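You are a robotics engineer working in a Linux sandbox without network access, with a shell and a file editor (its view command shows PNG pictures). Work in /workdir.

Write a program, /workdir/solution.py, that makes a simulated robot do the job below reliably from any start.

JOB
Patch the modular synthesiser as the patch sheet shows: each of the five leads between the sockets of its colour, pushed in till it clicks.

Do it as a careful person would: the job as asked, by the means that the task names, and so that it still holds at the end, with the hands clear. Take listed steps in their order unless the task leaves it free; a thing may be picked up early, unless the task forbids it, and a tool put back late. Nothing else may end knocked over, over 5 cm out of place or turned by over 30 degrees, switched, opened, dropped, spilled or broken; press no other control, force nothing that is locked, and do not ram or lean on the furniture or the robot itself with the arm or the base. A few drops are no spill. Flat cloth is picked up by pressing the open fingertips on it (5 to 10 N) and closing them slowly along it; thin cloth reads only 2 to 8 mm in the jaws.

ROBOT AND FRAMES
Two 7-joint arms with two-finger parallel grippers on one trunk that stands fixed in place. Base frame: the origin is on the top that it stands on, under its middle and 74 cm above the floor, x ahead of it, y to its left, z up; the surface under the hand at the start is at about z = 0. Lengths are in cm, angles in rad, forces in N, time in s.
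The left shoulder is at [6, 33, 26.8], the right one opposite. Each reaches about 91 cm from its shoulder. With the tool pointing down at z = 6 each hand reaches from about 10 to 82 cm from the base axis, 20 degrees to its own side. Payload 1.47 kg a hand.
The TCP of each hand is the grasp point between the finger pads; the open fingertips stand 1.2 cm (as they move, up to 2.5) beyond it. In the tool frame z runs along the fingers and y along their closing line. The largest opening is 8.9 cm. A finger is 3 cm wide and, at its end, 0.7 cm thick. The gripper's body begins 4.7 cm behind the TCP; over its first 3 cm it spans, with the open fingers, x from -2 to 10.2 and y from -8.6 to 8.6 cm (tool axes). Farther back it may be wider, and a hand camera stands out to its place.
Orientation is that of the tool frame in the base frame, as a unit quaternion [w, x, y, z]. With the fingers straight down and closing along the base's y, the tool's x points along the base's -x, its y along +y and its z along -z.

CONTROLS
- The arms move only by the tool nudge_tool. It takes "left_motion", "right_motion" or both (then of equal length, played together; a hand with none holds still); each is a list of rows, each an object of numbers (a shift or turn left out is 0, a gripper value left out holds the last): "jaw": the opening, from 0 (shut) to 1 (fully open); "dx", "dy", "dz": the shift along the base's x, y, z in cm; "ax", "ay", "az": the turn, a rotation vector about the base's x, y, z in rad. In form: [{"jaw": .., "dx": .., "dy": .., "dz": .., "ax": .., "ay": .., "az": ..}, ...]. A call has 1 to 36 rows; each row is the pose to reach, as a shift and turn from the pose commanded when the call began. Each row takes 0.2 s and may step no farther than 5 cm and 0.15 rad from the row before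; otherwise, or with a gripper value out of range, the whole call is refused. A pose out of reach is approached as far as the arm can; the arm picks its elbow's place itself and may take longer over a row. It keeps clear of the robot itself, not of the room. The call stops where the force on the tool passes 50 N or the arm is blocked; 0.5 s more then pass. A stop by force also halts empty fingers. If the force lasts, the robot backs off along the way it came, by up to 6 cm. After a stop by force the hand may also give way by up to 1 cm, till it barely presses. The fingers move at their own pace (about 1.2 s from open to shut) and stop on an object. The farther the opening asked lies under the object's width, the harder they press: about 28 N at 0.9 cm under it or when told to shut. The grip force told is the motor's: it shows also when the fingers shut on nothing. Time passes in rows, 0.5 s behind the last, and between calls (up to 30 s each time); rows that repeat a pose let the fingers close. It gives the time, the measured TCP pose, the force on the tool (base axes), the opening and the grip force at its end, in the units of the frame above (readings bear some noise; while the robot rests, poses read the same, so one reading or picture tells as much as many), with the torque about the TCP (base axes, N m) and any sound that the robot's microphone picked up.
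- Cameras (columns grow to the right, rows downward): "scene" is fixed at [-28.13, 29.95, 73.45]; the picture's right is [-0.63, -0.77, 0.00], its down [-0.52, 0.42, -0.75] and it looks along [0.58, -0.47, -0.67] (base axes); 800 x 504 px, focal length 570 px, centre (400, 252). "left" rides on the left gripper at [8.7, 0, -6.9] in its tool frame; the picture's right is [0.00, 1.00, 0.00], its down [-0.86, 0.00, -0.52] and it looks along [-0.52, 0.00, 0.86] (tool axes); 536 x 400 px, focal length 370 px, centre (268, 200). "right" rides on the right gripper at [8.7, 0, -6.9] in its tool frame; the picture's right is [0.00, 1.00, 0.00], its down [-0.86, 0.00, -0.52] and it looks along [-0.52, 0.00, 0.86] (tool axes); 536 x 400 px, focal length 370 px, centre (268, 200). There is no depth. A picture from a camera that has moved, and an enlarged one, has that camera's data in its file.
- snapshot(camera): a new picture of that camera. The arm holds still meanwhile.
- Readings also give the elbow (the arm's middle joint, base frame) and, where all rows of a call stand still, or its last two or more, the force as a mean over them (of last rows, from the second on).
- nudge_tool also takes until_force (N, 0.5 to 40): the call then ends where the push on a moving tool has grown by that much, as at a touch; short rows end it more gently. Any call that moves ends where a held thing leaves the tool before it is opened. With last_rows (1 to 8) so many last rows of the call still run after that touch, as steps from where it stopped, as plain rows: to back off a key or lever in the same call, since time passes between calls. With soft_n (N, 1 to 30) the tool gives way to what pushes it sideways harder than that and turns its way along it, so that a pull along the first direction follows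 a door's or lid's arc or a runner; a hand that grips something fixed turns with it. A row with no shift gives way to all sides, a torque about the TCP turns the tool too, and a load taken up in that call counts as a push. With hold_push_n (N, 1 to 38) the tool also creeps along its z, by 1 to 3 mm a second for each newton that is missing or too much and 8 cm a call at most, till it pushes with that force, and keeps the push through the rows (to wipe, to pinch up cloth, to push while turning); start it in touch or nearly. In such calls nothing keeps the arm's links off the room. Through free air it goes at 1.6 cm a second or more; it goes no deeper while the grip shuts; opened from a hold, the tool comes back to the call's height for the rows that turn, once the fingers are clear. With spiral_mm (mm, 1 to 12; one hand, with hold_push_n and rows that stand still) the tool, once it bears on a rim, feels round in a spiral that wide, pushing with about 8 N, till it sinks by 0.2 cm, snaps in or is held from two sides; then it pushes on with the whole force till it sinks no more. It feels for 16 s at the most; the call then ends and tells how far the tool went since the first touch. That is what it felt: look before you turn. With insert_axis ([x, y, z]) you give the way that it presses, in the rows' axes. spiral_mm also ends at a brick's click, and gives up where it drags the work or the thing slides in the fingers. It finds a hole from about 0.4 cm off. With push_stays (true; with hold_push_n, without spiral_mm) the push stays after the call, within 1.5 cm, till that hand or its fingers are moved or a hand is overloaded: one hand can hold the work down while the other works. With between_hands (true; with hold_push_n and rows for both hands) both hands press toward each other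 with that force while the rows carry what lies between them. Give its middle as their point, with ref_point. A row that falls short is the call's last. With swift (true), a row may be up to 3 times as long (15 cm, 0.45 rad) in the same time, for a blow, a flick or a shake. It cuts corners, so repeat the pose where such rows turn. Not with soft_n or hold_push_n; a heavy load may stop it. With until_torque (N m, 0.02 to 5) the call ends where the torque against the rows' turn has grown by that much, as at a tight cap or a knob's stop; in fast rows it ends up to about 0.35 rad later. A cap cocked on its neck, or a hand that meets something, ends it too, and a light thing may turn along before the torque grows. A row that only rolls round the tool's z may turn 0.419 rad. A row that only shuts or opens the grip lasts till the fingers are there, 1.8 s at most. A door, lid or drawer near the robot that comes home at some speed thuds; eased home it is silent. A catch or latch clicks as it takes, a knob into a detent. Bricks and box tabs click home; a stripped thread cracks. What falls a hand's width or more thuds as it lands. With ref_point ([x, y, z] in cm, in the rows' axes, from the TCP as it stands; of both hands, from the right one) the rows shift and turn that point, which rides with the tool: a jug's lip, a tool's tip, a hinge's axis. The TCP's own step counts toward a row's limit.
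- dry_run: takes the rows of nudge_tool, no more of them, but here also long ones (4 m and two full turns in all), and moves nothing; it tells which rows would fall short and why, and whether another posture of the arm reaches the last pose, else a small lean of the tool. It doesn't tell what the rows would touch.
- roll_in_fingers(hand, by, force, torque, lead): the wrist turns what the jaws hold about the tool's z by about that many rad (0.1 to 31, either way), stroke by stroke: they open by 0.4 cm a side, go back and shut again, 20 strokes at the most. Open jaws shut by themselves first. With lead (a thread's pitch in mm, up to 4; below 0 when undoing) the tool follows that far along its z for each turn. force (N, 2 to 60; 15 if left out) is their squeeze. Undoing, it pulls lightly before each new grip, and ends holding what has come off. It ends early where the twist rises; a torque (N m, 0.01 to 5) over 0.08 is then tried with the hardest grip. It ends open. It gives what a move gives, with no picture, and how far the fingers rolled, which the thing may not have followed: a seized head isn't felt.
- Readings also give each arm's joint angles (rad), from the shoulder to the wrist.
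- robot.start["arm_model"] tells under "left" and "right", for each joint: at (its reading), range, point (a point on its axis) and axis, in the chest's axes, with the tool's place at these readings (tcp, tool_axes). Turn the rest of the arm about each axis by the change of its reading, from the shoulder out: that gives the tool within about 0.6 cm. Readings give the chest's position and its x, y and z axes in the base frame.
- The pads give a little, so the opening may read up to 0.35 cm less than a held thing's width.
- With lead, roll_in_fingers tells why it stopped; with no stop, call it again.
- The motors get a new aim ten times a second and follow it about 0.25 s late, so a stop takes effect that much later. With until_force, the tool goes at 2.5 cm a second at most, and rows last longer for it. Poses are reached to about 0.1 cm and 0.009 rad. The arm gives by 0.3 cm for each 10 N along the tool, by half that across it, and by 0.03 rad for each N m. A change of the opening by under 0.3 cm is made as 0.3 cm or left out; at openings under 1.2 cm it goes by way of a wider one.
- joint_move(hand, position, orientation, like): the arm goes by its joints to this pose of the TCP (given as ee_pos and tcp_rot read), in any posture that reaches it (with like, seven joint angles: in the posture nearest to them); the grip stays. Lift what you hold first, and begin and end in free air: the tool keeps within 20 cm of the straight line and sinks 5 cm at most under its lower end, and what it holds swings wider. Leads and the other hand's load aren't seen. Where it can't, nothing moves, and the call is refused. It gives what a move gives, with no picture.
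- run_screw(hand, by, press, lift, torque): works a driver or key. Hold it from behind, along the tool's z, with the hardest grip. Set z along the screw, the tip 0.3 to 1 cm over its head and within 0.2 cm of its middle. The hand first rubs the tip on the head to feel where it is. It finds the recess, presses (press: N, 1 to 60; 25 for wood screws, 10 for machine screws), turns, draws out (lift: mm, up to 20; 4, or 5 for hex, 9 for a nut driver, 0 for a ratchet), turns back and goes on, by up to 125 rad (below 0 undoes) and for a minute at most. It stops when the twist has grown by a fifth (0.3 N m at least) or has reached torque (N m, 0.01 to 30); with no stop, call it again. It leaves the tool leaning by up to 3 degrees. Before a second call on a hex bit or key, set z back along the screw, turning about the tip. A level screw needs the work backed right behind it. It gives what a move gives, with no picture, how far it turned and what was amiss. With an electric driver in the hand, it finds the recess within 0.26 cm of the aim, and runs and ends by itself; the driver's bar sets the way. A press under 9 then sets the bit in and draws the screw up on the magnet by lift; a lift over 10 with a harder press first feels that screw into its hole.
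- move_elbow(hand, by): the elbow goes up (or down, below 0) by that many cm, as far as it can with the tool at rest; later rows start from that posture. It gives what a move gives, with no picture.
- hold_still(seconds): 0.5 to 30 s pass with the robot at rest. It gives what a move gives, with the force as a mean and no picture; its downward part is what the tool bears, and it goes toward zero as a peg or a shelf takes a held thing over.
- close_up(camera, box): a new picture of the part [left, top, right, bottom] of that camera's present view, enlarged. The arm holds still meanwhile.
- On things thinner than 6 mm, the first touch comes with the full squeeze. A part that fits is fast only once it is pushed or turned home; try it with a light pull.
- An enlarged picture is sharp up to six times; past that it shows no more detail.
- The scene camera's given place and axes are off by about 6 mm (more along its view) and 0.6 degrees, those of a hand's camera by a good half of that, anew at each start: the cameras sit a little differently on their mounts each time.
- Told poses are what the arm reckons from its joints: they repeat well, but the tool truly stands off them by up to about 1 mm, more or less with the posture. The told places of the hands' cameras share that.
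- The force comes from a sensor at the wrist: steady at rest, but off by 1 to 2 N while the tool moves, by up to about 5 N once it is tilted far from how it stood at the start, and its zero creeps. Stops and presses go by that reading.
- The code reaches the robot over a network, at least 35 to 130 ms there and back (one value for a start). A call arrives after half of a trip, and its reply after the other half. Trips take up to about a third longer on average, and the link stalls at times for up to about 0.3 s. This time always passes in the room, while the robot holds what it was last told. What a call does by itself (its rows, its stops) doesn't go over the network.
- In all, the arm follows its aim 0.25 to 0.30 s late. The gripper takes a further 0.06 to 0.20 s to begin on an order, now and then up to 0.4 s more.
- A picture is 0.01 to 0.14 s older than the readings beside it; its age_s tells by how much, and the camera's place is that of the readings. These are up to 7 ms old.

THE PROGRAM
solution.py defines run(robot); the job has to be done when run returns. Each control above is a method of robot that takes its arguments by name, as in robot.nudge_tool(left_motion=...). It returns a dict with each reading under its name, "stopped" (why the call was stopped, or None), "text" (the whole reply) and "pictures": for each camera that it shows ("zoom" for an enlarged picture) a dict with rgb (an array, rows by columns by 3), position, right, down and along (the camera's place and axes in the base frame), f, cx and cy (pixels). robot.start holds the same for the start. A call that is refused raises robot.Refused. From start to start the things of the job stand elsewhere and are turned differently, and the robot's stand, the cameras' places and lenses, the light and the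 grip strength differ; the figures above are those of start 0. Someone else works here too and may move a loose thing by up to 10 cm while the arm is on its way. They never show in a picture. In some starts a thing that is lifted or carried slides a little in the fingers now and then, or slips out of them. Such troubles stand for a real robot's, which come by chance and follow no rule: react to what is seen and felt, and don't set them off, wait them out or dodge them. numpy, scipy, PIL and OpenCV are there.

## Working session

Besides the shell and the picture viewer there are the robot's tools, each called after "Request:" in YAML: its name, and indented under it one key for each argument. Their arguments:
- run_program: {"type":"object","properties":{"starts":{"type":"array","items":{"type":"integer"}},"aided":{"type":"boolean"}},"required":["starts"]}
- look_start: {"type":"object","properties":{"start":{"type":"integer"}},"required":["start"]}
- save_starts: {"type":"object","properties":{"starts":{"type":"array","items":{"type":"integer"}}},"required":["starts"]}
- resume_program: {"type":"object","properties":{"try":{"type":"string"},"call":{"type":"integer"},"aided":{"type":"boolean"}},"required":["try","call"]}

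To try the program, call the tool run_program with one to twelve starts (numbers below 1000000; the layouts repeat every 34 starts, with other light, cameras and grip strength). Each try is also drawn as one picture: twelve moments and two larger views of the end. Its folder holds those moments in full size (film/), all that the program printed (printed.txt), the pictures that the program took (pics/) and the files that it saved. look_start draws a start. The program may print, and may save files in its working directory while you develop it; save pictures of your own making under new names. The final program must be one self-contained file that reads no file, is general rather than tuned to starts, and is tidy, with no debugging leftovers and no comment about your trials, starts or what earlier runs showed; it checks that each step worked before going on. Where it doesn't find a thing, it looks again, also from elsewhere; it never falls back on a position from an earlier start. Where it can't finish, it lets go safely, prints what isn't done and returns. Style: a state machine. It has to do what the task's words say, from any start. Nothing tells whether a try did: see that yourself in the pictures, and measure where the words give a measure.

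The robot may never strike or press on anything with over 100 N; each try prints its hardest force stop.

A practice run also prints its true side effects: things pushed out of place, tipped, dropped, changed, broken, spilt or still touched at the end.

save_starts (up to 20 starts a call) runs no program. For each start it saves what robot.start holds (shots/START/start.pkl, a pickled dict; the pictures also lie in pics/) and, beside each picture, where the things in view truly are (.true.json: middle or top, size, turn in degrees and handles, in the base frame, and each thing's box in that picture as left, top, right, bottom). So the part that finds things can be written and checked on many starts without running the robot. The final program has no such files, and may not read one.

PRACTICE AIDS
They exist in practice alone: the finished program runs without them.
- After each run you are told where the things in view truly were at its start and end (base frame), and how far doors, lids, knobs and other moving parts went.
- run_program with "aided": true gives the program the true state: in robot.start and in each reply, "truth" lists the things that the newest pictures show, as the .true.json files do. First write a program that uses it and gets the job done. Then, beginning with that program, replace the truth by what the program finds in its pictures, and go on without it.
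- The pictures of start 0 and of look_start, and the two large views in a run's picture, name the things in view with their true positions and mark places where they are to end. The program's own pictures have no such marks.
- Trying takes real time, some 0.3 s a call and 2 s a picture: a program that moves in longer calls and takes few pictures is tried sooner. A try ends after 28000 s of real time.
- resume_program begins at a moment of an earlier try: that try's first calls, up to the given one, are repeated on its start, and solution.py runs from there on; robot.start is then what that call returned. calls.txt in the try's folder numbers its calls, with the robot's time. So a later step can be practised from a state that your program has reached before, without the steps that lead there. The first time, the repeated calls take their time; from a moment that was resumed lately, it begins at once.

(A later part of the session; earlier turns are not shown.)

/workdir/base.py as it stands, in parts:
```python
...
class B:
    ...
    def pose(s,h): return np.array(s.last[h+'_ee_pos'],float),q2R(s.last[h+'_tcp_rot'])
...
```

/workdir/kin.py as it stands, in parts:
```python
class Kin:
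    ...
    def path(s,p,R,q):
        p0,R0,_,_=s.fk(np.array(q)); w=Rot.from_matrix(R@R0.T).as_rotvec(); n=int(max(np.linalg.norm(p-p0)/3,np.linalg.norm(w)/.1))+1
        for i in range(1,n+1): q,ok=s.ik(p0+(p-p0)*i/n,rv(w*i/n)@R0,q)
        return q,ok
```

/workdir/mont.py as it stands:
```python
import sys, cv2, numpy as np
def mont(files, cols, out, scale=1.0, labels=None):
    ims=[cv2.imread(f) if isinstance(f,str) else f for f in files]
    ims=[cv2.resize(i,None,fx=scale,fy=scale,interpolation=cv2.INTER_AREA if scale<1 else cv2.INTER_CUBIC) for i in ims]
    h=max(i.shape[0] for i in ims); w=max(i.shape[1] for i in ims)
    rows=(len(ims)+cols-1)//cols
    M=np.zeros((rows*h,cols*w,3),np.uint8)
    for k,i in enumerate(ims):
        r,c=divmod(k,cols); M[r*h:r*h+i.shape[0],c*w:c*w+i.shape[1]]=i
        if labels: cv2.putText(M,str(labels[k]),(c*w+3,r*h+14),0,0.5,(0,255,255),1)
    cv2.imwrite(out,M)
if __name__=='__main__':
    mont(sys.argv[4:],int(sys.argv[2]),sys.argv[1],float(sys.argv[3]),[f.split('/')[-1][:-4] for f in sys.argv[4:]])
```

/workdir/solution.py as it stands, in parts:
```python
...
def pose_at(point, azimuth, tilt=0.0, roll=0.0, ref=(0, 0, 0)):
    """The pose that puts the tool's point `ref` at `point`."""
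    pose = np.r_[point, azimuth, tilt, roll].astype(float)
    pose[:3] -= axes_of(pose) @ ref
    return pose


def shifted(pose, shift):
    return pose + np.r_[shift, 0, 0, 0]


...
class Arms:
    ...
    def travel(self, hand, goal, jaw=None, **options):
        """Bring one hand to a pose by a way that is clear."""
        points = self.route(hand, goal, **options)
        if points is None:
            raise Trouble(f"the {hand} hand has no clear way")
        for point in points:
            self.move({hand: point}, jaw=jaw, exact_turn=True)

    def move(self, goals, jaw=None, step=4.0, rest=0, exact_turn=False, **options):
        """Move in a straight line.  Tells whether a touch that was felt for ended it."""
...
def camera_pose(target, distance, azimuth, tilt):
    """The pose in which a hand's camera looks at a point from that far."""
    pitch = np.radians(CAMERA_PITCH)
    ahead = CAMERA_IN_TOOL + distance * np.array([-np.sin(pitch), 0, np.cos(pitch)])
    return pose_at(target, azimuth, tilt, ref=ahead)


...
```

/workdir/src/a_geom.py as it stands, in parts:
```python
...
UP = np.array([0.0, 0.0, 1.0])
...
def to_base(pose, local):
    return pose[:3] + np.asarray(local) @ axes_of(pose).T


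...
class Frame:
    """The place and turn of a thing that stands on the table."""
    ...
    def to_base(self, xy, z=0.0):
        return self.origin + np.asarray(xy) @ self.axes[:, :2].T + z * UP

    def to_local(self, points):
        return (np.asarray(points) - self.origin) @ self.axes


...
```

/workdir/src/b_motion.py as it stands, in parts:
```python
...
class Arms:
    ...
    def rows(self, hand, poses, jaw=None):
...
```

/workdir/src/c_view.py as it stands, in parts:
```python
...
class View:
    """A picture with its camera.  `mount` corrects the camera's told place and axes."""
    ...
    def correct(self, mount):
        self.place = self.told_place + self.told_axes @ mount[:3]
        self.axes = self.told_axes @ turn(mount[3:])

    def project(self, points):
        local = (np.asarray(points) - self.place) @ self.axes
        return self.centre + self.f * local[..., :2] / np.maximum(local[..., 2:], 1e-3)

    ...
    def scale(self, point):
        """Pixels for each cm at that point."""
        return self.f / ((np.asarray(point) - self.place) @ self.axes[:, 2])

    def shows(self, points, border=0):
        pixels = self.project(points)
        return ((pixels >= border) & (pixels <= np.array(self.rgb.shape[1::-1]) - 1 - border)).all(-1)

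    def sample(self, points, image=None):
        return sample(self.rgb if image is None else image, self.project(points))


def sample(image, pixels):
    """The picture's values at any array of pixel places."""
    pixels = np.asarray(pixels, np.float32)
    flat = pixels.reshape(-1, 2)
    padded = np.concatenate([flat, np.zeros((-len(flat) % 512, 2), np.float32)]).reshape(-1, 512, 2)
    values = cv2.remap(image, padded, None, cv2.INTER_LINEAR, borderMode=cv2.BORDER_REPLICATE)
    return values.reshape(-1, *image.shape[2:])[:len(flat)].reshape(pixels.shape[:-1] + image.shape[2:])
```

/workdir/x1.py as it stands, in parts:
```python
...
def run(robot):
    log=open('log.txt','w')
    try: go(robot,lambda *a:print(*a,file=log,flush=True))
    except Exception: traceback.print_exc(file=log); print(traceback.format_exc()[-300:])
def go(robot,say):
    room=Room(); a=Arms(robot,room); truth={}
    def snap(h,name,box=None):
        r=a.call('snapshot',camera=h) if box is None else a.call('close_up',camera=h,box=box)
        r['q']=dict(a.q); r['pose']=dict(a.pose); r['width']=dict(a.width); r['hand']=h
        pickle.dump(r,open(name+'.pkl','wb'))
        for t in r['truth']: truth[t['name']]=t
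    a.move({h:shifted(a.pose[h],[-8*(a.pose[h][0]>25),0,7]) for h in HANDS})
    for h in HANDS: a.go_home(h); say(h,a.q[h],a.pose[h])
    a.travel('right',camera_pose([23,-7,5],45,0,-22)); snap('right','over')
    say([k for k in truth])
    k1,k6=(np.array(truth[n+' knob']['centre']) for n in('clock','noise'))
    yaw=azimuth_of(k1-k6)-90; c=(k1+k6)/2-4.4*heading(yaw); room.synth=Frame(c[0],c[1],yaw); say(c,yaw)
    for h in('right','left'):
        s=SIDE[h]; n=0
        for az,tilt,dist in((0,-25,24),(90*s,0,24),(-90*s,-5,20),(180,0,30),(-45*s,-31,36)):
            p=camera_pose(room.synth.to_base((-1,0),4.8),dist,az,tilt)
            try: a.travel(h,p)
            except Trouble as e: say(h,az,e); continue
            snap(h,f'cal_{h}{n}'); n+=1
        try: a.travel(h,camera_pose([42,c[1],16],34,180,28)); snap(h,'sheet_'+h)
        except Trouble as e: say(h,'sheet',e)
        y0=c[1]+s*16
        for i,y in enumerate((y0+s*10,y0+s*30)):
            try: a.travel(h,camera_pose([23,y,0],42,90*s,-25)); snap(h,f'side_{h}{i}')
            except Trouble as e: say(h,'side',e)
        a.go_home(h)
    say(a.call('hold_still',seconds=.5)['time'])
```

Request:
run_program:
  starts: [0,7,12,24,10,22,4,19]
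  aided: true

```text
start 0: the program ran to its end; ended at 18 s after 8 calls; force stops 0; side effects: none; picture: runs/013_start0/film.png
truly, at the start (base frame, cm): red mini lead middle [40.2, -46.9, 0.3]; red mini plug middle [31.2, -43.9, 0.6], turned -96.0 degrees; red mini plug middle [30.8, -48.1, 0.6], turned -96.0 degrees; yellow mini lead middle [24.3, 4.6, 0.6]; yellow mini plug middle [15.0, 3.6, 0.7], turned -68.0 degrees; yellow mini plug middle [16.2, -0.7, 0.6], turned -67.0 degrees; green mini lead middle [22.5, -45.3, 0.3]; blue mini lead middle [18.4, 6.8, 0.4]; blue mini plug middle [9.6, 9.8, 0.6], turned -99.0 degrees; blue mini plug middle [8.9, 5.7, 0.6], turned -99.0 degrees; white mini lead middle [27.2, 4.2, 0.3]; white mini plug middle [22.1, 12.1, 0.6], turned -129.0 degrees; white mini plug middle [18.2, 8.3, 0.6], turned -128.0 degrees; patch sheet middle [44.1, -20.0, 14.7], turned -89.0 degrees; clock knob middle [26.0, -7.4, 5.5], turned to 110.0 degrees (shut 0.0, open 300.0); sequencer knob middle [26.9, -12.4, 5.5], turned to 190.0 degrees (shut 0.0, open 300.0)
truly, at the end (base frame, cm): red mini lead middle [40.2, -46.9, 0.3]; red mini plug middle [31.2, -43.9, 0.6], turned -96.0 degrees; red mini plug middle [30.8, -48.1, 0.6], turned -96.0 degrees; yellow mini lead middle [24.3, 4.6, 0.6]; yellow mini plug middle [15.0, 3.6, 0.7], turned -68.0 degrees; yellow mini plug middle [16.2, -0.7, 0.6], turned -67.0 degrees; green mini lead middle [22.5, -45.3, 0.3]; green mini plug middle [13.8, -41.5, 0.6], turned -101.0 degrees; blue mini lead middle [18.4, 6.8, 0.4]; blue mini plug middle [9.6, 9.8, 0.6], turned -99.0 degrees; blue mini plug middle [8.9, 5.7, 0.6], turned -99.0 degrees; white mini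 lead middle [27.2, 4.2, 0.3]; white mini plug middle [22.1, 12.1, 0.6], turned -129.0 degrees; white mini plug middle [18.2, 8.3, 0.6], turned -128.0 degrees; clock knob middle [26.0, -7.4, 5.5], turned to 110.0 degrees (shut 0.0, open 300.0); sequencer knob middle [26.9, -12.4, 5.5], turned to 190.0 degrees (shut 0.0, open 300.0)
truly, parts that move: clock knob turns from 0 (shut) to 300 (open) degrees: 110 at the start, 110 to 110 on the way, 110 at the end; sequencer knob turns from 0 (shut) to 300 (open) degrees: 190 at the start, 190 to 190 on the way, 190 at the end; noise knob turns from 0 (shut) to 300 (open) degrees: 0 at the start, 0 to 0 on the way, 0 at the end; filter knob turns from 0 (shut) to 300 (open) degrees: 220 at the start, 220 to 220 on the way, 220 at the end; envelope knob turns from 0 (shut) to 300 (open) degrees: 70 at the start, 70 to 70 on the way, 70 at the end; oscillator knob turns from 0 (shut) to 300 (open) degrees: 150 at the start, 150 to 150 on the way, 150 at the end
ile "solution.py", line 521, in go
    k1,k6=(np.array(truth[n+' knob']['centre']) for n in('clock','noise'))
    ^^^^^
  File "solution.py", line 521, in <genexpr>
    k1,k6=(np.array(truth[n+' knob']['centre']) for n in('clock','noise'))
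                    ~~~~~^^^^^^^^^^^
KeyError: 'noise knob'

start 7: the program ran to its end; ended at 17 s after 7 calls; force stops 0; side effects: none; picture: runs/013_start7/film.png
truly, at the start (base frame, cm): red mini lead middle [38.6, -48.8, 0.3]; red mini plug middle [30.8, -43.3, 0.6], turned -112.0 degrees; red mini plug middle [29.2, -47.2, 0.6], turned -112.0 degrees; yellow mini lead middle [43.1, 4.6, 0.3]; yellow mini plug middle [34.2, 7.8, 0.6], turned -97.0 degrees; yellow mini plug middle [33.6, 3.6, 0.6], turned -97.0 degrees; green mini lead middle [16.5, -48.7, 0.3]; green mini plug middle [7.5, -51.8, 0.6], turned -59.0 degrees; green mini plug middle [9.7, -55.4, 0.6], turned -59.0 degrees; blue mini lead middle [26.9, 12.3, 0.3]; blue mini plug middle [18.0, 15.5, 0.6], turned -97.0 degrees; blue mini plug middle [17.5, 11.4, 0.6], turned -97.0 degrees; white mini lead middle [17.9, 17.0, 0.3]; white mini plug middle [10.8, 20.9, 0.6], turned -127.0 degrees; white mini plug middle [8.2, 17.5, 0.6], turned -127.0 degrees; patch sheet middle [43.4, -21.0, 14.7], turned -90.0 degrees
truly, at the end (base frame, cm): red mini lead middle [38.6, -48.8, 0.3]; red mini plug middle [30.8, -43.3, 0.6], turned -112.0 degrees; red mini plug middle [29.2, -47.2, 0.6], turned -112.0 degrees; yellow mini lead middle [43.1, 4.6, 0.3]; yellow mini plug middle [34.2, 7.8, 0.6], turned -97.0 degrees; yellow mini plug middle [33.6, 3.6, 0.6], turned -97.0 degrees; blue mini lead middle [26.9, 12.3, 0.3]; blue mini plug middle [18.0, 15.5, 0.6], turned -97.0 degrees; blue mini plug middle [17.5, 11.4, 0.6], turned -97.0 degrees; white mini lead middle [17.9, 17.0, 0.3]; white mini plug middle [10.8, 20.9, 0.6], turned -127.0 degrees; clock knob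 middle [29.7, -9.6, 5.5], turned to 110.0 degrees (shut 0.0, open 300.0); sequencer knob middle [29.7, -14.6, 5.5], turned to 190.0 degrees (shut 0.0, open 300.0); oscillator knob middle [29.8, -19.6, 5.5], turned to 150.0 degrees (shut 0.0, open 300.0); patch sheet middle [43.4, -21.0, 14.7], turned -90.0 degrees; envelope knob middle [29.9, -24.6, 5.5], turned to 70.0 degrees (shut 0.0, open 300.0)
truly, parts that move: clock knob turns from 0 (shut) to 300 (open) degrees: 110 at the start, 110 to 110 on the way, 110 at the end; noise knob turns from 0 (shut) to 300 (open) degrees: 0 at the start, 0 to 0 on the way, 0 at the end; sequencer knob turns from 0 (shut) to 300 (open) degrees: 190 at the start, 190 to 190 on the way, 190 at the end; oscillator knob turns from 0 (shut) to 300 (open) degrees: 150 at the start, 150 to 150 on the way, 150 at the end; envelope knob turns from 0 (shut) to 300 (open) degrees: 70 at the start, 70 to 70 on the way, 70 at the end
ile "solution.py", line 521, in go
    k1,k6=(np.array(truth[n+' knob']['centre']) for n in('clock','noise'))
    ^^^^^
  File "solution.py", line 521, in <genexpr>
    k1,k6=(np.array(truth[n+' knob']['centre']) for n in('clock','noise'))
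                    ~~~~~^^^^^^^^^^^
KeyError: 'noise knob'

start 12: the program ran to its end; ended at 17 s after 7 calls; force stops 0; side effects: none; picture: runs/013_start12/film.png
truly, at the start (base frame, cm): red mini lead middle [18.4, -4.4, 0.3]; red mini plug middle [9.3, -6.8, 0.6], turned -63.0 degrees; red mini plug middle [11.2, -10.5, 0.6], turned -63.0 degrees; yellow mini lead middle [41.2, 33.8, 0.3]; yellow mini plug middle [32.2, 36.5, 0.6], turned -94.0 degrees; yellow mini plug middle [31.8, 32.6, 0.6], turned -96.0 degrees; green mini lead middle [21.3, -23.4, 0.3]; green mini plug middle [12.0, -21.8, 0.6], turned -87.0 degrees; green mini plug middle [12.2, -26.0, 0.6], turned -87.0 degrees; blue mini lead middle [29.4, 37.5, 0.3]; blue mini plug middle [23.1, 39.6, 0.6], turned -130.0 degrees; blue mini plug middle [20.4, 36.3, 0.6], turned -130.0 degrees; white mini lead middle [22.4, 57.9, 0.3]; white mini plug middle [13.3, 55.1, 0.6], turned -60.0 degrees; white mini plug middle [15.4, 51.4, 0.6], turned -60.0 degrees; patch sheet middle [43.4, 9.0, 14.7], turned -90.0 degrees
truly, at the end (base frame, cm): red mini lead middle [18.4, -4.4, 0.3]; red mini plug middle [9.3, -6.8, 0.6], turned -63.0 degrees; red mini plug middle [11.2, -10.5, 0.6], turned -63.0 degrees; yellow mini lead middle [41.2, 33.8, 0.3]; yellow mini plug middle [32.2, 36.5, 0.6], turned -94.0 degrees; yellow mini plug middle [31.8, 32.6, 0.6], turned -96.0 degrees; green mini lead middle [21.3, -23.4, 0.3]; green mini plug middle [12.0, -21.8, 0.6], turned -87.0 degrees; green mini plug middle [12.2, -26.0, 0.6], turned -87.0 degrees; blue mini lead middle [29.4, 37.5, 0.3]; white mini lead middle [22.4, 57.9, 0.3]; white mini plug middle [13.3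, 55.1, 0.6], turned -60.0 degrees; white mini plug middle [15.4, 51.4, 0.6], turned -60.0 degrees; noise knob middle [26.9, -2.2, 5.5], turned to 0.0 degrees (shut 0.0, open 300.0); filter knob middle [27.8, 2.7, 5.5], turned to 220.0 degrees (shut 0.0, open 300.0); clock knob middle [31.3, 22.4, 5.5], turned to 110.0 degrees (shut 0.0, open 300.0)
truly, parts that move: noise knob turns from 0 (shut) to 300 (open) degrees: 0 at the start, 0 to 0 on the way, 0 at the end; filter knob turns from 0 (shut) to 300 (open) degrees: 220 at the start, 220 to 220 on the way, 220 at the end; clock knob turns from 0 (shut) to 300 (open) degrees: 110 at the start, 110 to 110 on the way, 110 at the end
ile "solution.py", line 521, in go
    k1,k6=(np.array(truth[n+' knob']['centre']) for n in('clock','noise'))
    ^^^^^
  File "solution.py", line 521, in <genexpr>
    k1,k6=(np.array(truth[n+' knob']['centre']) for n in('clock','noise'))
                    ~~~~~^^^^^^^^^^^
KeyError: 'clock knob'

start 24: the program ran to its end; ended at 16 s after 7 calls; force stops 0; side effects: none; picture: runs/013_start24/film.png
truly, at the start (base frame, cm): red mini lead middle [35.4, -45.0, 0.3]; red mini plug middle [27.0, -45.1, 0.6], turned -66.0 degrees; red mini plug middle [28.7, -49.0, 0.6], turned -66.0 degrees; yellow mini plug middle [10.0, -0.3, 0.6], turned -74.0 degrees; yellow mini plug middle [11.2, -4.3, 0.6], turned -74.0 degrees; green mini lead middle [15.8, -42.1, 0.3]; green mini plug middle [6.9, -45.6, 0.6], turned -56.0 degrees; green mini plug middle [9.3, -49.1, 0.6], turned -56.0 degrees; blue mini plug middle [14.7, 15.5, 0.6], turned -84.0 degrees; blue mini plug middle [15.1, 11.3, 0.6], turned -84.0 degrees; white mini lead middle [23.9,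 28.4, 0.3]; white mini plug middle [14.6, 26.7, 0.6], turned -67.0 degrees; white mini plug middle [16.2, 22.8, 0.6], turned -67.0 degrees; clock knob middle [29.2, -10.6, 5.5], turned to 110.0 degrees (shut 0.0, open 300.0); sequencer knob middle [29.4, -15.6, 5.5], turned to 190.0 degrees (shut 0.0, open 300.0); teal diffuser block middle [16.3, -83.4, 3.8], turned -93.0 degrees
truly, at the end (base frame, cm): red mini lead middle [35.4, -45.0, 0.3]; red mini plug middle [27.0, -45.1, 0.6], turned -66.0 degrees; red mini plug middle [28.7, -49.0, 0.6], turned -66.0 degrees; yellow mini lead middle [19.5, 0.2, 0.3]; yellow mini plug middle [10.0, -0.3, 0.6], turned -74.0 degrees; yellow mini plug middle [11.2, -4.3, 0.6], turned -74.0 degrees; green mini lead middle [15.8, -42.1, 0.3]; green mini plug middle [6.9, -45.6, 0.6], turned -56.0 degrees; green mini plug middle [9.3, -49.1, 0.6], turned -56.0 degrees; blue mini lead middle [24.1, 14.3, 0.3]; blue mini plug middle [14.7, 15.5, 0.6], turned -84.0 degrees; blue mini plug middle [15.1, 11.3, 0.6], turned -84.0 degrees; white mini lead middle [23.9, 28.4, 0.3]; white mini plug middle [14.6, 26.7, 0.6], turned -67.0 degrees; white mini plug middle [16.2, 22.8, 0.6], turned -67.0 degrees; clock knob middle [29.2, -10.6, 5.5], turned to 110.0 degrees (shut 0.0, open 300.0)
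truly, parts that move: clock knob turns from 0 (shut) to 300 (open) degrees: 110 at the start, 110 to 110 on the way, 110 at the end; sequencer knob turns from 0 (shut) to 300 (open) degrees: 190 at the start, 190 to 190 on the way, 190 at the end; oscillator knob turns from 0 (shut) to 300 (open) degrees: 150 at the start, 150 to 150 on the way, 150 at the end; noise knob turns from 0 (shut) to 300 (open) degrees: 0 at the start, 0 to 0 on the way, 0 at the end; filter knob turns from 0 (shut) to 300 (open) degrees: 220 at the start, 220 to 220 on the way, 220 at the end
ile "solution.py", line 521, in go
    k1,k6=(np.array(truth[n+' knob']['centre']) for n in('clock','noise'))
    ^^^^^
  File "solution.py", line 521, in <genexpr>
    k1,k6=(np.array(truth[n+' knob']['centre']) for n in('clock','noise'))
                    ~~~~~^^^^^^^^^^^
KeyError: 'noise knob'

start 10: the program ran to its end; ended at 21 s after 9 calls; force stops 0; side effects: none; picture: runs/013_start10/film.png
truly, at the start (base frame, cm): red mini lead middle [27.4, -34.6, 0.3]; red mini plug middle [18.7, -30.7, 0.6], turned -102.0 degrees; red mini plug middle [17.9, -34.8, 0.6], turned -102.0 degrees; yellow mini lead middle [43.7, 10.5, 0.3]; yellow mini plug middle [37.0, 13.6, 0.6], turned -129.0 degrees; yellow mini plug middle [34.3, 10.4, 0.6], turned -129.0 degrees; green mini lead middle [22.8, -46.5, 0.3]; blue mini lead middle [23.1, 22.0, 0.3]; blue mini plug middle [13.9, 19.7, 0.6], turned -63.0 degrees; blue mini plug middle [15.8, 16.0, 0.6], turned -63.0 degrees; white mini lead middle [39.1, 26.8, 0.3]; white mini plug middle [31.0, 31.8, 0.6], turned -109.0 degrees; white mini plug middle [29.6, 27.8, 0.6], turned -109.0 degrees; patch sheet middle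 [44.3, -12.2, 14.7], turned -91.0 degrees; filter knob middle [29.4, -18.7, 5.5], turned to 220.0 degrees (shut 0.0, open 300.0); noise knob middle [29.2, -23.7, 5.5], turned to 0.0 degrees (shut 0.0, open 300.0)
truly, at the end (base frame, cm): red mini lead middle [27.4, -34.6, 0.3]; red mini plug middle [18.7, -30.7, 0.6], turned -102.0 degrees; red mini plug middle [17.9, -34.8, 0.6], turned -102.0 degrees; yellow mini lead middle [43.7, 10.5, 0.3]; yellow mini plug middle [37.0, 13.6, 0.6], turned -129.0 degrees; yellow mini plug middle [34.3, 10.4, 0.6], turned -129.0 degrees; green mini lead middle [22.8, -46.5, 0.3]; green mini plug middle [14.4, -42.1, 0.6], turned -105.0 degrees; blue mini lead middle [23.1, 22.0, 0.3]; blue mini plug middle [13.9, 19.7, 0.6], turned -63.0 degrees; blue mini plug middle [15.8, 16.0, 0.6], turned -63.0 degrees; white mini lead middle [39.1, 26.8, 0.3]; white mini plug middle [31.0, 31.8, 0.6], turned -109.0 degrees; white mini plug middle [29.6, 27.8, 0.6], turned -109.0 degrees; oscillator knob middle [30.0, -8.7, 5.5], turned to 150.0 degrees (shut 0.0, open 300.0); sequencer knob middle [30.2, -3.7, 5.5], turned to 190.0 degrees (shut 0.0, open 300.0)
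truly, parts that move: filter knob turns from 0 (shut) to 300 (open) degrees: 220 at the start, 220 to 220 on the way, 220 at the end; noise knob turns from 0 (shut) to 300 (open) degrees: 0 at the start, 0 to 0 on the way, 0 at the end; envelope knob turns from 0 (shut) to 300 (open) degrees: 70 at the start, 70 to 70 on the way, 70 at the end; oscillator knob turns from 0 (shut) to 300 (open) degrees: 150 at the start, 150 to 150 on the way, 150 at the end; sequencer knob turns from 0 (shut) to 300 (open) degrees: 190 at the start, 190 to 190 on the way, 190 at the end
ile "solution.py", line 521, in go
    k1,k6=(np.array(truth[n+' knob']['centre']) for n in('clock','noise'))
    ^^^^^
  File "solution.py", line 521, in <genexpr>
    k1,k6=(np.array(truth[n+' knob']['centre']) for n in('clock','noise'))
                    ~~~~~^^^^^^^^^^^
KeyError: 'clock knob'

start 22: the program ran to its end; ended at 20 s after 8 calls; force stops 0; side effects: none; picture: runs/013_start22/film.png
truly, at the start (base frame, cm): red mini lead middle [40.5, -33.1, 0.3]; red mini plug middle [31.4, -30.2, 0.6], turned -95.0 degrees; red mini plug middle [31.1, -34.4, 0.6], turned -95.0 degrees; yellow mini lead middle [38.3, 16.1, 0.3]; yellow mini plug middle [28.9, 17.2, 0.6], turned -84.0 degrees; yellow mini plug middle [29.4, 13.0, 0.6], turned -84.0 degrees; green mini lead middle [27.1, -39.6, 0.3]; green mini plug middle [20.2, -33.1, 0.6], turned -120.0 degrees; green mini plug middle [18.1, -36.8, 0.6], turned -120.0 degrees; blue mini lead middle [30.8, 21.8, 0.3]; blue mini plug middle [21.4, 22.7, 0.6], turned -83.0 degrees; blue mini plug middle [21.9, 18.5, 0.6], turned -83.0 degrees; white mini lead middle [17.5, 16.8, 0.3]; white mini plug middle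 [11.4, 24.0, 0.6], turned -127.0 degrees; white mini plug middle [8.8, 20.7, 0.6], turned -127.0 degrees; patch sheet middle [44.1, -8.8, 14.7], turned -89.0 degrees
truly, at the end (base frame, cm): red mini lead middle [40.5, -33.1, 0.3]; red mini plug middle [31.4, -30.2, 0.6], turned -95.0 degrees; red mini plug middle [31.1, -34.4, 0.6], turned -95.0 degrees; yellow mini lead middle [38.3, 16.1, 0.3]; yellow mini plug middle [28.9, 17.2, 0.6], turned -84.0 degrees; yellow mini plug middle [29.4, 13.0, 0.6], turned -84.0 degrees; green mini lead middle [27.1, -39.6, 0.3]; green mini plug middle [20.2, -33.1, 0.6], turned -120.0 degrees; green mini plug middle [18.1, -36.8, 0.6], turned -120.0 degrees; blue mini lead middle [30.8, 21.8, 0.3]; blue mini plug middle [21.4, 22.7, 0.6], turned -83.0 degrees; blue mini plug middle [21.9, 18.5, 0.6], turned -83.0 degrees; white mini lead middle [17.5, 16.8, 0.3]; white mini plug middle [11.4, 24.0, 0.6], turned -127.0 degrees; white mini plug middle [8.8, 20.7, 0.6], turned -127.0 degrees; oscillator knob middle [27.6, -8.1, 5.5], turned to 150.0 degrees (shut 0.0, open 300.0)
truly, parts that move: noise knob turns from 0 (shut) to 300 (open) degrees: 0 at the start, 0 to 0 on the way, 0 at the end; oscillator knob turns from 0 (shut) to 300 (open) degrees: 150 at the start, 150 to 150 on the way, 150 at the end
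ile "solution.py", line 521, in go
    k1,k6=(np.array(truth[n+' knob']['centre']) for n in('clock','noise'))
    ^^^^^
  File "solution.py", line 521, in <genexpr>
    k1,k6=(np.array(truth[n+' knob']['centre']) for n in('clock','noise'))
                    ~~~~~^^^^^^^^^^^
KeyError: 'clock knob'

start 4: the program ran to its end; ended at 21 s after 7 calls; force stops 0; side effects: none; picture: runs/013_start4/film.png
truly, at the start (base frame, cm): red mini lead middle [18.1, -14.7, 0.3]; red mini plug middle [10.1, -9.6, 0.6], turned -109.0 degrees; red mini plug middle [8.7, -13.6, 0.6], turned -109.0 degrees; yellow mini lead middle [21.8, 21.7, 0.3]; yellow mini plug middle [13.4, 26.2, 0.6], turned -106.0 degrees; yellow mini plug middle [12.3, 22.2, 0.6], turned -106.0 degrees; green mini lead middle [26.8, -24.3, 0.3]; green mini plug middle [17.8, -21.2, 0.6], turned -96.0 degrees; green mini plug middle [17.4, -25.4, 0.6], turned -96.0 degrees; blue mini lead middle [29.9, 33.0, 0.3]; blue mini plug middle [20.6, 31.2, 0.6], turned -67.0 degrees; blue mini plug middle [22.2, 27.4, 0.6], turned -67.0 degrees; white mini lead middle [26.3, 41.0, 0.3]; white mini plug middle [18.4, 46.2, 0.6], turned -111.0 degrees; patch sheet middle [42.5, -1.0, 14.7], turned -91.0 degrees; filter knob middle [29.1, -9.8, 5.5], turned to 220.0 degrees (shut 0.0, open 300.0)
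truly, at the end (base frame, cm): red mini lead middle [18.1, -14.7, 0.3]; red mini plug middle [10.1, -9.6, 0.6], turned -109.0 degrees; red mini plug middle [8.7, -13.6, 0.6], turned -109.0 degrees; yellow mini lead middle [21.8, 21.7, 0.3]; yellow mini plug middle [13.4, 26.2, 0.6], turned -106.0 degrees; yellow mini plug middle [12.3, 22.2, 0.6], turned -106.0 degrees; green mini lead middle [26.8, -24.3, 0.3]; green mini plug middle [17.8, -21.2, 0.6], turned -96.0 degrees; green mini plug middle [17.4, -25.4, 0.6], turned -96.0 degrees; blue mini lead middle [29.9, 33.0, 0.3]; blue mini plug middle [22.2, 27.4, 0.6], turned -67.0 degrees; white mini lead middle [26.3, 41.0, 0.3]; patch sheet middle [42.5, -1.0, 14.7], turned -91.0 degrees; envelope knob middle [29.4, -4.8, 5.5], turned to 70.0 degrees (shut 0.0, open 300.0); filter knob middle [29.1, -9.8, 5.5], turned to 220.0 degrees (shut 0.0, open 300.0); oscillator knob middle [29.7, 0.2, 5.5], turned to 150.0 degrees (shut 0.0, open 300.0)
truly, parts that move: filter knob turns from 0 (shut) to 300 (open) degrees: 220 at the start, 220 to 220 on the way, 220 at the end; noise knob turns from 0 (shut) to 300 (open) degrees: 0 at the start, 0 to 0 on the way, 0 at the end; envelope knob turns from 0 (shut) to 300 (open) degrees: 70 at the start, 70 to 70 on the way, 70 at the end; oscillator knob turns from 0 (shut) to 300 (open) degrees: 150 at the start, 150 to 150 on the way, 150 at the end
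ile "solution.py", line 521, in go
    k1,k6=(np.array(truth[n+' knob']['centre']) for n in('clock','noise'))
    ^^^^^
  File "solution.py", line 521, in <genexpr>
    k1,k6=(np.array(truth[n+' knob']['centre']) for n in('clock','noise'))
                    ~~~~~^^^^^^^^^^^
KeyError: 'clock knob'

start 19: the program ran to its end; ended at 17 s after 7 calls; force stops 0; side effects: none; picture: runs/013_start19/film.png
truly, at the start (base frame, cm): red mini lead middle [39.2, -21.5, 0.3]; red mini plug middle [31.7, -15.7, 0.6], turned -115.0 degrees; red mini plug middle [29.9, -19.4, 0.6], turned -115.0 degrees; yellow mini lead middle [28.0, 30.8, 0.3]; yellow mini plug middle [19.6, 35.1, 0.6], turned -104.0 degrees; yellow mini plug middle [18.5, 31.0, 0.6], turned -104.0 degrees; green mini lead middle [19.4, -24.4, 0.3]; green mini plug middle [11.7, -18.8, 0.6], turned -114.0 degrees; green mini plug middle [10.1, -22.6, 0.6], turned -114.0 degrees; blue mini lead middle [36.1, 45.1, 0.3]; blue mini plug middle [26.9, 42.6, 0.6], turned -62.0 degrees; blue mini plug middle [28.9, 38.9, 0.6], turned -62.0 degrees; white mini lead middle [39.1, 53.8, 0.3]; white mini plug middle [29.6, 54.2, 0.6], turned -80.0 degrees; white mini plug middle [30.4, 50.1, 0.6], turned -80.0 degrees; patch sheet middle [43.5, 7.8, 14.7], turned -87.0 degrees
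truly, at the end (base frame, cm): red mini lead middle [39.2, -21.5, 0.3]; red mini plug middle [31.7, -15.7, 0.6], turned -115.0 degrees; red mini plug middle [29.9, -19.4, 0.6], turned -115.0 degrees; yellow mini lead middle [28.0, 30.8, 0.3]; yellow mini plug middle [19.6, 35.1, 0.6], turned -104.0 degrees; yellow mini plug middle [18.5, 31.0, 0.6], turned -104.0 degrees; green mini lead middle [19.4, -24.4, 0.3]; green mini plug middle [11.7, -18.8, 0.6], turned -114.0 degrees; green mini plug middle [10.1, -22.6, 0.6], turned -114.0 degrees; blue mini lead middle [36.1, 45.1, 0.3]; blue mini plug middle [26.9, 42.6, 0.6], turned -62.0 degrees; blue mini plug middle [28.9, 38.9, 0.6], turned -62.0 degrees; white mini lead middle [39.1, 53.8, 0.3]; white mini plug middle [29.6, 54.2, 0.6], turned -80.0 degrees; white mini plug middle [30.4, 50.1, 0.6], turned -80.0 degrees; noise knob middle [25.9, -3.2, 5.5], turned to 0.0 degrees (shut 0.0, open 300.0)
truly, parts that move: clock knob turns from 0 (shut) to 300 (open) degrees: 110 at the start, 110 to 110 on the way, 110 at the end; noise knob turns from 0 (shut) to 300 (open) degrees: 0 at the start, 0 to 0 on the way, 0 at the end
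ile "solution.py", line 521, in go
    k1,k6=(np.array(truth[n+' knob']['centre']) for n in('clock','noise'))
    ^^^^^
  File "solution.py", line 521, in <genexpr>
    k1,k6=(np.array(truth[n+' knob']['centre']) for n in('clock','noise'))
                    ~~~~~^^^^^^^^^^^
KeyError: 'clock knob'
```

```bash
cd /workdir
cat > dv.py <<'EOF'
import pickle,sys,time,glob,os,json
for _f in sorted(glob.glob('/workdir/src/[a-z]_*.py')): exec(compile(open(_f).read(),_f,'exec'))
from mont import mont
np.set_printoptions(precision=2,suppress=True,linewidth=170)
def load(f,mount=np.zeros(6)):
    d=pickle.load(open(f,'rb')); p=list(d['pictures'].values())[0]
    v=View(p,d.get('hand'),mount); v.d=d; v.file=f; return v
def bgr(v): return np.clip(v.rgb if hasattr(v,'rgb') else v,0,255).astype(np.uint8)[...,::-1].copy()
def pt(p,k=1): return tuple(int(round(x*k)) for x in p)
EOF
python3 - <<'EOF'
import sys; sys.path.insert(0,'/workdir')
from dv import *
fs=sorted(glob.glob('runs/013_*/over.pkl'))
mont([bgr(load(f)) for f in fs],4,'tmp/m.png',.8,[f.split('/')[1] for f in fs])
EOF
cat runs/013_start0/log.txt | head -3
```

```text
left [-0.27 -0.86  0.02  2.28  0.01  1.72  0.53] [ 26.99  38.    38.03 404.92  -0.09  -0.21]
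right [-0.26 -0.86  0.01  2.28  0.01  1.72  0.54] [ 26.98 -38.    38.03 314.97  -0.04   0.11]
['red mini lead', 'red mini plug', 'yellow mini lead', 'yellow mini plug', 'green mini lead', 'green mini plug', 'blue mini lead', 'blue mini plug', 'white mini lead', 'white mini plug', 'clock knob', 'sequencer knob']
```

View /workdir/tmp/m.png

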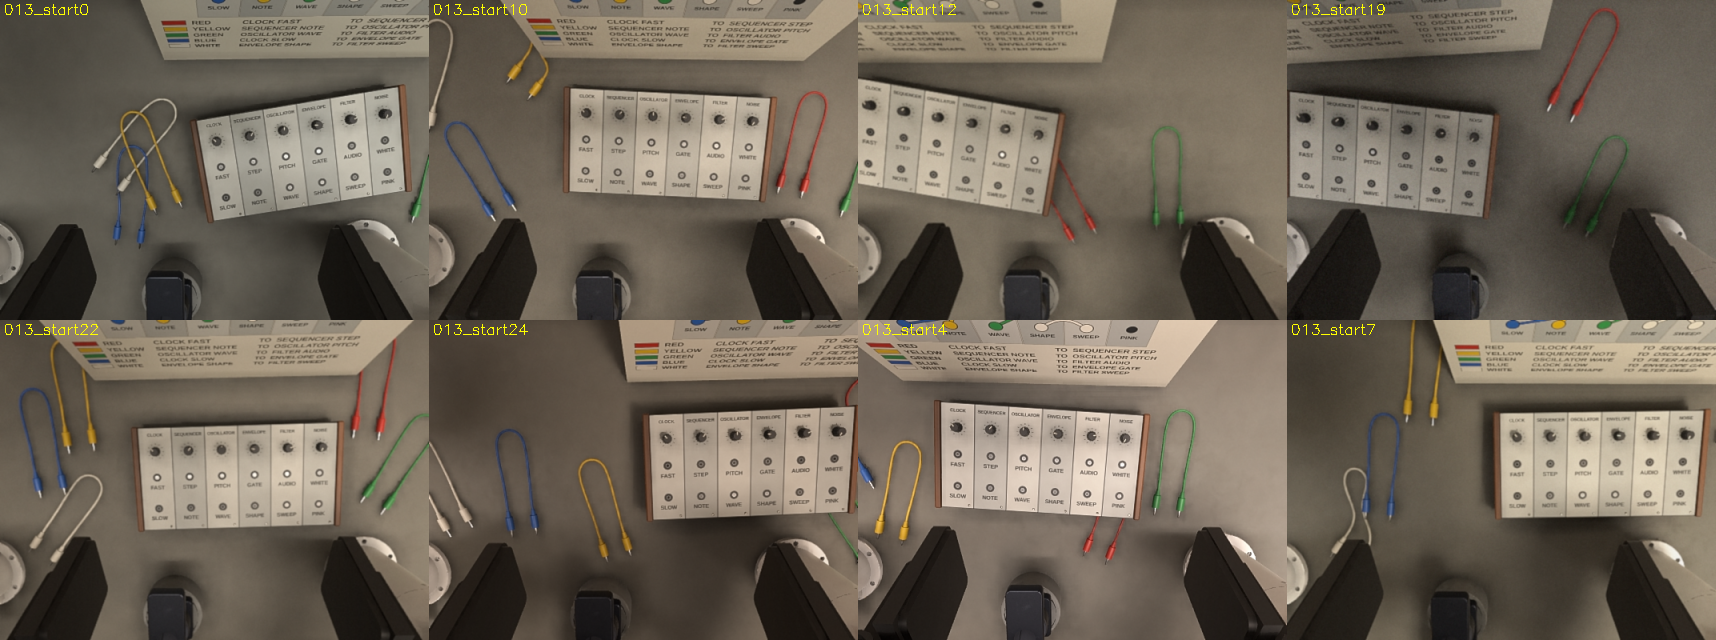

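```bash
cd /workdir && ls runs/007_start5 runs/008_start5 | grep png | tr '\n' ' '; python3 mont.py tmp/m.png 3 1 runs/004_start5/synth0z.png $(ls runs/007_start5/*.png | grep -v film | head -5)
```

```text
film.png l0.png r0.png r0z.png r1z.png r2z.png s0.png film.png 
```

View /workdir/tmp/m.png

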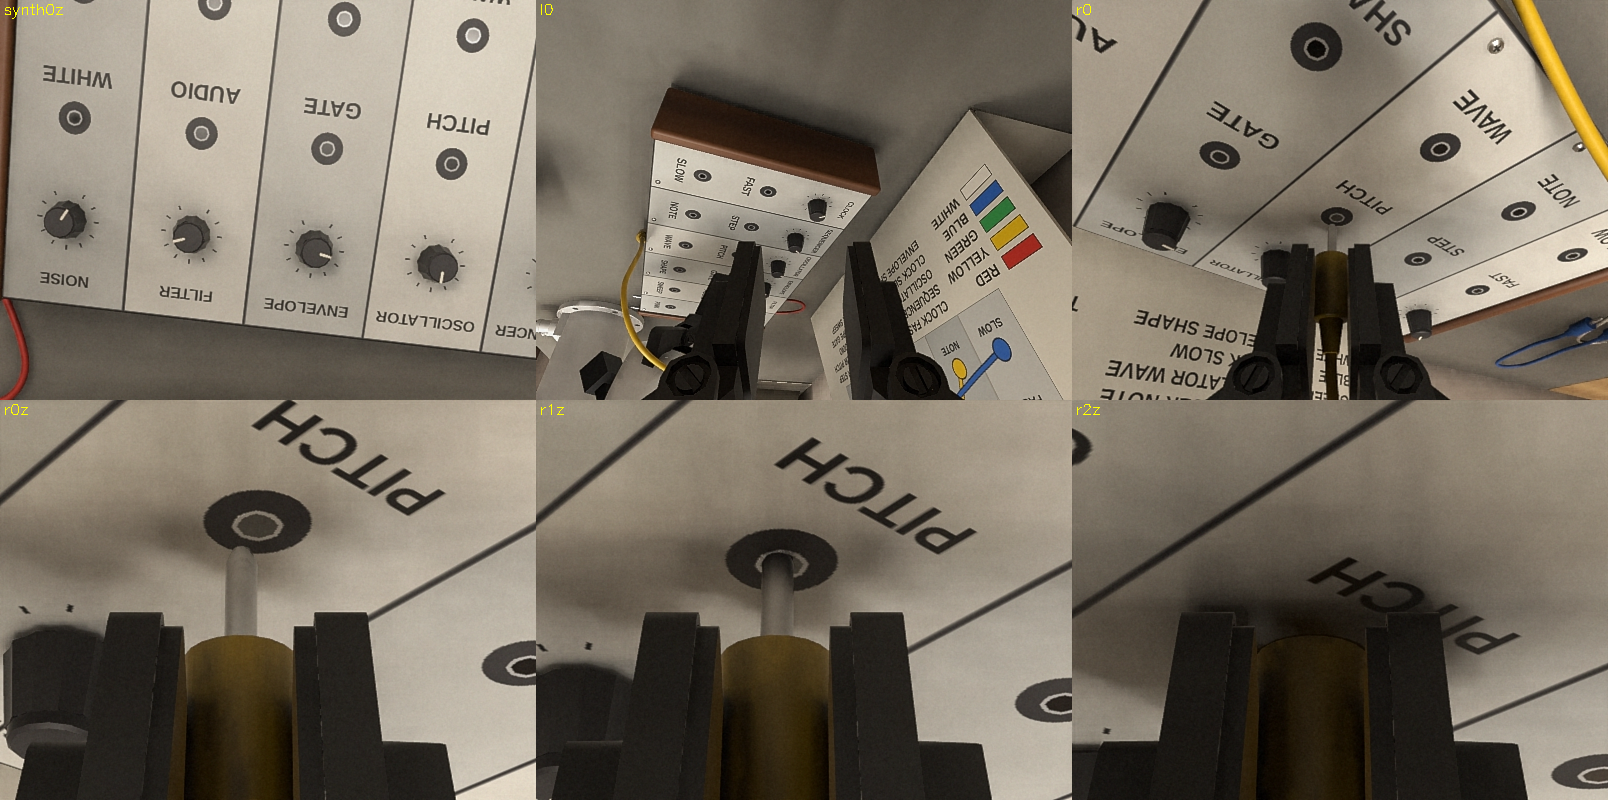

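```bash
cd /workdir/src && cat > d_synth.py <<'EOF'


# -------------------------------------------------- finding the synthesiser

RING_Z = 4.7


def level_grid(x_range, y_range, z, density):
    """Points of a level plane, as an image with x along its rows."""
    xs = np.arange(x_range[0], x_range[1], 1 / density)
    ys = np.arange(y_range[0], y_range[1], 1 / density)
    return np.stack(np.broadcast_arrays(xs[:, None], ys[None], z), -1)


def polar_grid(radius, density):
    n = int(radius * density)
    x, y = np.mgrid[-n:n + 1, -n:n + 1] / density
    return np.hypot(x, y), np.arctan2(y, x)


def mean_under(image, weights):
    return cv2.filter2D(image, -1, (weights / weights.sum()).astype(np.float32),
                        borderType=cv2.BORDER_REPLICATE)


def ring_contrast(grey, density, inner=0.33, outer=0.62):
    """How much darker than all around it a ring is, for each place of an image."""
    r, angle = polar_grid(outer + 0.45, density)
    ring = (r >= inner) & (r < outer - 0.03)
    around = (r > outer + 0.05) & (r < outer + 0.38)
    contrasts = []
    for middle in np.arange(4) * np.pi / 2:
        quarter = np.cos(angle - middle) > 0.6
        light = mean_under(grey, around & quarter)
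        contrasts.append((light - mean_under(grey, ring & quarter)) / (light + 15))
    return np.min(contrasts, 0)


def search_synth(view):
    """The rough frame of the synthesiser from its pattern of sockets and knobs, and a score."""
    density = 6
    grid = level_grid((4, 46), (-52, 38), RING_Z, density)
    maps = []
    for lift, inner, outer, spread in ((0.0, 0.3, 0.62, 3), (0.9, 0.0, 0.9, 5)):
        points = grid + lift * UP
        contrast = ring_contrast(view.sample(points).mean(-1), density, inner, outer)
        contrast = np.clip(contrast, 0, 0.3) * view.shows(points, 3)
        maps.append(cv2.GaussianBlur(cv2.dilate(contrast, np.ones((spread, spread))), (0, 0), 1))
    best = (0.0, None)
    for yaw in np.arange(-45, 45.1, 1.0):
        frame = Frame(0, 0, yaw)
        total = sum(np.roll(layer, -np.round(spot[:2] * density).astype(int), (0, 1))
                    for layer, spots in zip(maps, (SOCKETS, KNOBS)) for spot in frame.to_base(spots))
        i, j = np.unravel_index(total.argmax(), total.shape)
        if total[i, j] > best[0]:
            best = (total[i, j], Frame(*grid[i, j, :2], yaw))
    return best[1], best[0] / (0.3 * (len(SOCKETS) + len(KNOBS)))


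def peak_of(score):
    """The place of an image's highest value, finer than a pixel."""
    i, j = np.unravel_index(score[1:-1, 1:-1].argmax(), np.subtract(score.shape, 2))
    near = score[i:i + 3, j:j + 3]
    fine = [0.5 * (a - c) / min(a - 2 * b + c, -1e-9) for a, b, c in (near[:, 1], near[1])]
    return np.array([i + 1, j + 1]) + np.clip(fine, -1, 1)


def spot_rings(view, frame, reach=0.9):
    """The pixels of those sockets that a picture shows free near their expected places."""
    density, found = 20, {}
    half = reach + 1.1
    r, _ = polar_grid(1.0, density)
    for index, centre in enumerate(frame.to_base(SOCKETS, RING_Z)):
        if not view.shows(centre, 0.9 * view.scale(centre)) or view.scale(centre) < 6:
            continue
        grid = centre + level_grid((-half, half), (-half, half), 0.0, density)
        grey = view.sample(grid).mean(-1)
        contrast = ring_contrast(grey, density)[22:-22, 22:-22]
        if contrast.max() < 0.25:
            continue
        edge = mean_under(grey, (r > 0.62) & (r < 0.87)) - mean_under(grey, (r > 0.37) & (r < 0.62))
        edge = cv2.GaussianBlur(edge, (0, 0), 1.0)[22:-22, 22:-22]
        place = peak_of(np.where(ndimage.maximum_filter(contrast, 7) == contrast.max(), edge, 0))
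        found[index] = view.project(grid[22, 22] + np.r_[place / density, 0])
    return found


def fit_synth(sightings, frame, mounts=None):
    """Fit the frame to (view, rings) pairs; with `mounts` also the cameras' mounts.

    Gives the frame, the mounts and the number of rings that agree.
    """
    cameras = sorted(mounts or ())
    spread = np.array([0.35] * 3 + [0.007] * 3)

    def misses(values):
        sockets = Frame(*values[:3]).to_base(SOCKETS, RING_Z)
        parts = []
        for view, rings in sightings:
            if cameras:
                view.correct(values[3:].reshape(-1, 6)[cameras.index(view.camera)] * spread)
            for index, pixel in rings.items():
                parts.append((view.project(sockets[index]) - pixel) / view.scale(sockets[index]))
        return np.reshape(parts, (-1, 2))

    start = np.concatenate([frame.origin[:2], [frame.yaw]] + [mounts[c] / spread for c in cameras])
    values = least_squares(lambda v: np.r_[misses(v).ravel() / 0.08, 0.5 * v[3:]], start,
                           loss="soft_l1").x
    agreeing = int((np.linalg.norm(misses(values), axis=1) < 0.2).sum())
    return Frame(*values[:3]), dict(zip(cameras, values[3:].reshape(-1, 6) * spread)), agreeing
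EOF
cd /workdir && python3 - <<'EOF'
import sys; sys.path.insert(0,'/workdir')
from dv import *
ims=[]
for f in sorted(glob.glob('runs/013_*/over.pkl')):
    v=load(f); t=time.time(); fr,sc=search_synth(v); r=spot_rings(v,fr); fr2,_,n=fit_synth([(v,r)],fr)
    k=[fr2.to_local(t['centre'])[:2] for t in v.d['truth'] if 'knob' in t['name']]
    print(f[5:16],fr.origin,fr.yaw,'%.2f'%sc,len(r),n,fr2.origin,'%.1f'%fr2.yaw,'%.2f'%(time.time()-t),k[:2])
EOF
```

```text
013_start0/ [ 23.33 -20.33   0.  ] 9.0 0.86 12 12 [ 23.34 -20.39   0.  ] 9.4 0.27 [array([ 4.74, 12.38]), array([4.81, 7.3 ])]
013_start10 [ 25.   -10.83   0.  ] -3.0 0.86 12 12 [ 25.04 -10.86   0.  ] -3.0 0.27 [array([4.84, 2.41]), array([4.78, 7.42])]
013_start12 [24.33 10.83  0.  ] -10.0 0.90 12 12 [24.37 10.89  0.  ] -9.8 0.26 [array([  4.72, -12.47])]
013_start19 [23.17 10.    0.  ] -7.0 0.94 12 12 [23.15 10.01  0.  ] -6.7 0.27 [array([  4.29, -12.8 ])]
013_start22 [ 23.17 -10.67   0.  ] 2.0 0.82 12 12 [ 23.1  -10.64   0.  ] 1.7 0.27 [array([4.57, 2.4 ])]
013_start24 [ 25.17 -23.33   0.  ] 2.0 0.90 12 12 [ 25.1 -23.4   0. ] 2.5 0.27 [array([ 4.66, 12.61])]
013_start4/ [25.5  -2.17  0.  ] -4.0 0.89 12 12 [25.47 -2.17  0.  ] -3.7 0.27 [array([ 4.09, -2.38])]
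013_start7/ [ 25.   -22.17   0.  ] 1.0 0.92 12 12 [ 24.98 -22.14   0.  ] 0.7 0.26 [array([ 4.88, 12.48]), array([4.82, 7.48])]
```

```bash
cd /workdir && python3 - <<'EOF'
s=open('x1.py').read()
s=s.replace("traceback.print_exc(file=log); print(traceback.format_exc()[-300:])","traceback.print_exc(file=log); print('EXC')")
s=s.replace("        for t in r['truth']: truth[t['name']]=t\n","        return View(list(r['pictures'].values())[0],h)\n")
old=s[s.index("    a.travel('right',camera_pose([23,-7,5]"):s.index("    for h in('right','left'):")]
s=s.replace(old,"""    a.travel('right',camera_pose([24,-7,5],50,0,-22)); v=snap('right','over')
    fr,sc=search_synth(v); fr,_,n=fit_synth([(v,spot_rings(v,fr))],fr); room.synth=fr; c=fr.origin; say(c,fr.yaw,sc,n)
""")
s=s.replace("        try: a.travel(h,camera_pose([42","""        if h=='right':
          for xy in((-2,0),(7,5)):
            try:
                p=pose_at(fr.to_base(xy,12),-90+fr.yaw); a.travel(h,p,jaw=1.2,working=True); a.move({h:shifted(p,[0,0,-4.2])}); a.move({h:shifted(p,[0,0,-5.5])},step=.05,until_force=2); say('touch',xy,a.pose[h][2]-2.54); a.move({h:p},jaw=8.89)
            except Trouble as e: say(e)
        try: a.travel(h,camera_pose([42""")
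open('x1.py','w').write(s)
EOF
cat src/[a-d]_*.py x1.py > solution.py
```

```text
(no output)
```

Request:
run_program:
  starts: [0]
  aided: true

```text
start 0: the program ran to its end; ended at 116 s after 57 calls; force stops 0; side effects: none; picture: runs/014_start0/film.png
truly, at the start (base frame, cm): red mini lead middle [40.2, -46.9, 0.3]; red mini plug middle [31.2, -43.9, 0.6], turned -96.0 degrees; red mini plug middle [30.8, -48.1, 0.6], turned -96.0 degrees; yellow mini lead middle [24.3, 4.6, 0.6]; yellow mini plug middle [15.0, 3.6, 0.7], turned -68.0 degrees; yellow mini plug middle [16.2, -0.7, 0.6], turned -67.0 degrees; green mini lead middle [22.5, -45.3, 0.3]; blue mini lead middle [18.4, 6.8, 0.4]; blue mini plug middle [9.6, 9.8, 0.6], turned -99.0 degrees; blue mini plug middle [8.9, 5.7, 0.6], turned -99.0 degrees; white mini lead middle [27.2, 4.2, 0.3]; white mini plug middle [22.1, 12.1, 0.6], turned -129.0 degrees; white mini plug middle [18.2, 8.3, 0.6], turned -128.0 degrees; patch sheet middle [44.1, -20.0, 14.7], turned -89.0 degrees; clock knob middle [26.0, -7.4, 5.5], turned to 110.0 degrees (shut 0.0, open 300.0); sequencer knob middle [26.9, -12.4, 5.5], turned to 190.0 degrees (shut 0.0, open 300.0)
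truly, at the end (base frame, cm): red mini lead middle [40.2, -46.9, 0.3]; red mini plug middle [31.2, -43.9, 0.6], turned -96.0 degrees; red mini plug middle [30.8, -48.1, 0.6], turned -96.0 degrees; yellow mini lead middle [24.3, 4.6, 0.6]; yellow mini plug middle [15.0, 3.6, 0.7], turned -68.0 degrees; yellow mini plug middle [16.2, -0.7, 0.6], turned -67.0 degrees; green mini lead middle [22.5, -45.3, 0.3]; green mini plug middle [13.8, -41.5, 0.6], turned -101.0 degrees; green mini plug middle [13.0, -45.6, 0.6], turned -101.0 degrees; blue mini lead middle [18.4, 6.8, 0.4]; blue mini plug middle [9.6, 9.8, 0.6], turned -99.0 degrees; blue mini plug middle [8.9, 5.7, 0.6], turned -99.0 degrees; white mini lead middle [27.2, 4.2, 0.3]; white mini plug middle [22.1, 12.1, 0.6], turned -129.0 degrees; white mini plug middle [18.2, 8.3, 0.6], turned -128.0 degrees; noise knob middle [30.2, -32.1, 5.5], turned to 0.0 degrees (shut 0.0, open 300.0)
truly, parts that move: clock knob turns from 0 (shut) to 300 (open) degrees: 110 at the start, 110 to 110 on the way, 110 at the end; sequencer knob turns from 0 (shut) to 300 (open) degrees: 190 at the start, 190 to 190 on the way, 190 at the end; noise knob turns from 0 (shut) to 300 (open) degrees: 0 at the start, 0 to 0 on the way, 0 at the end; filter knob turns from 0 (shut) to 300 (open) degrees: 220 at the start, 220 to 220 on the way, 220 at the end; envelope knob turns from 0 (shut) to 300 (open) degrees: 70 at the start, 70 to 70 on the way, 70 at the end; oscillator knob turns from 0 (shut) to 300 (open) degrees: 150 at the start, 150 to 150 on the way, 150 at the end
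```

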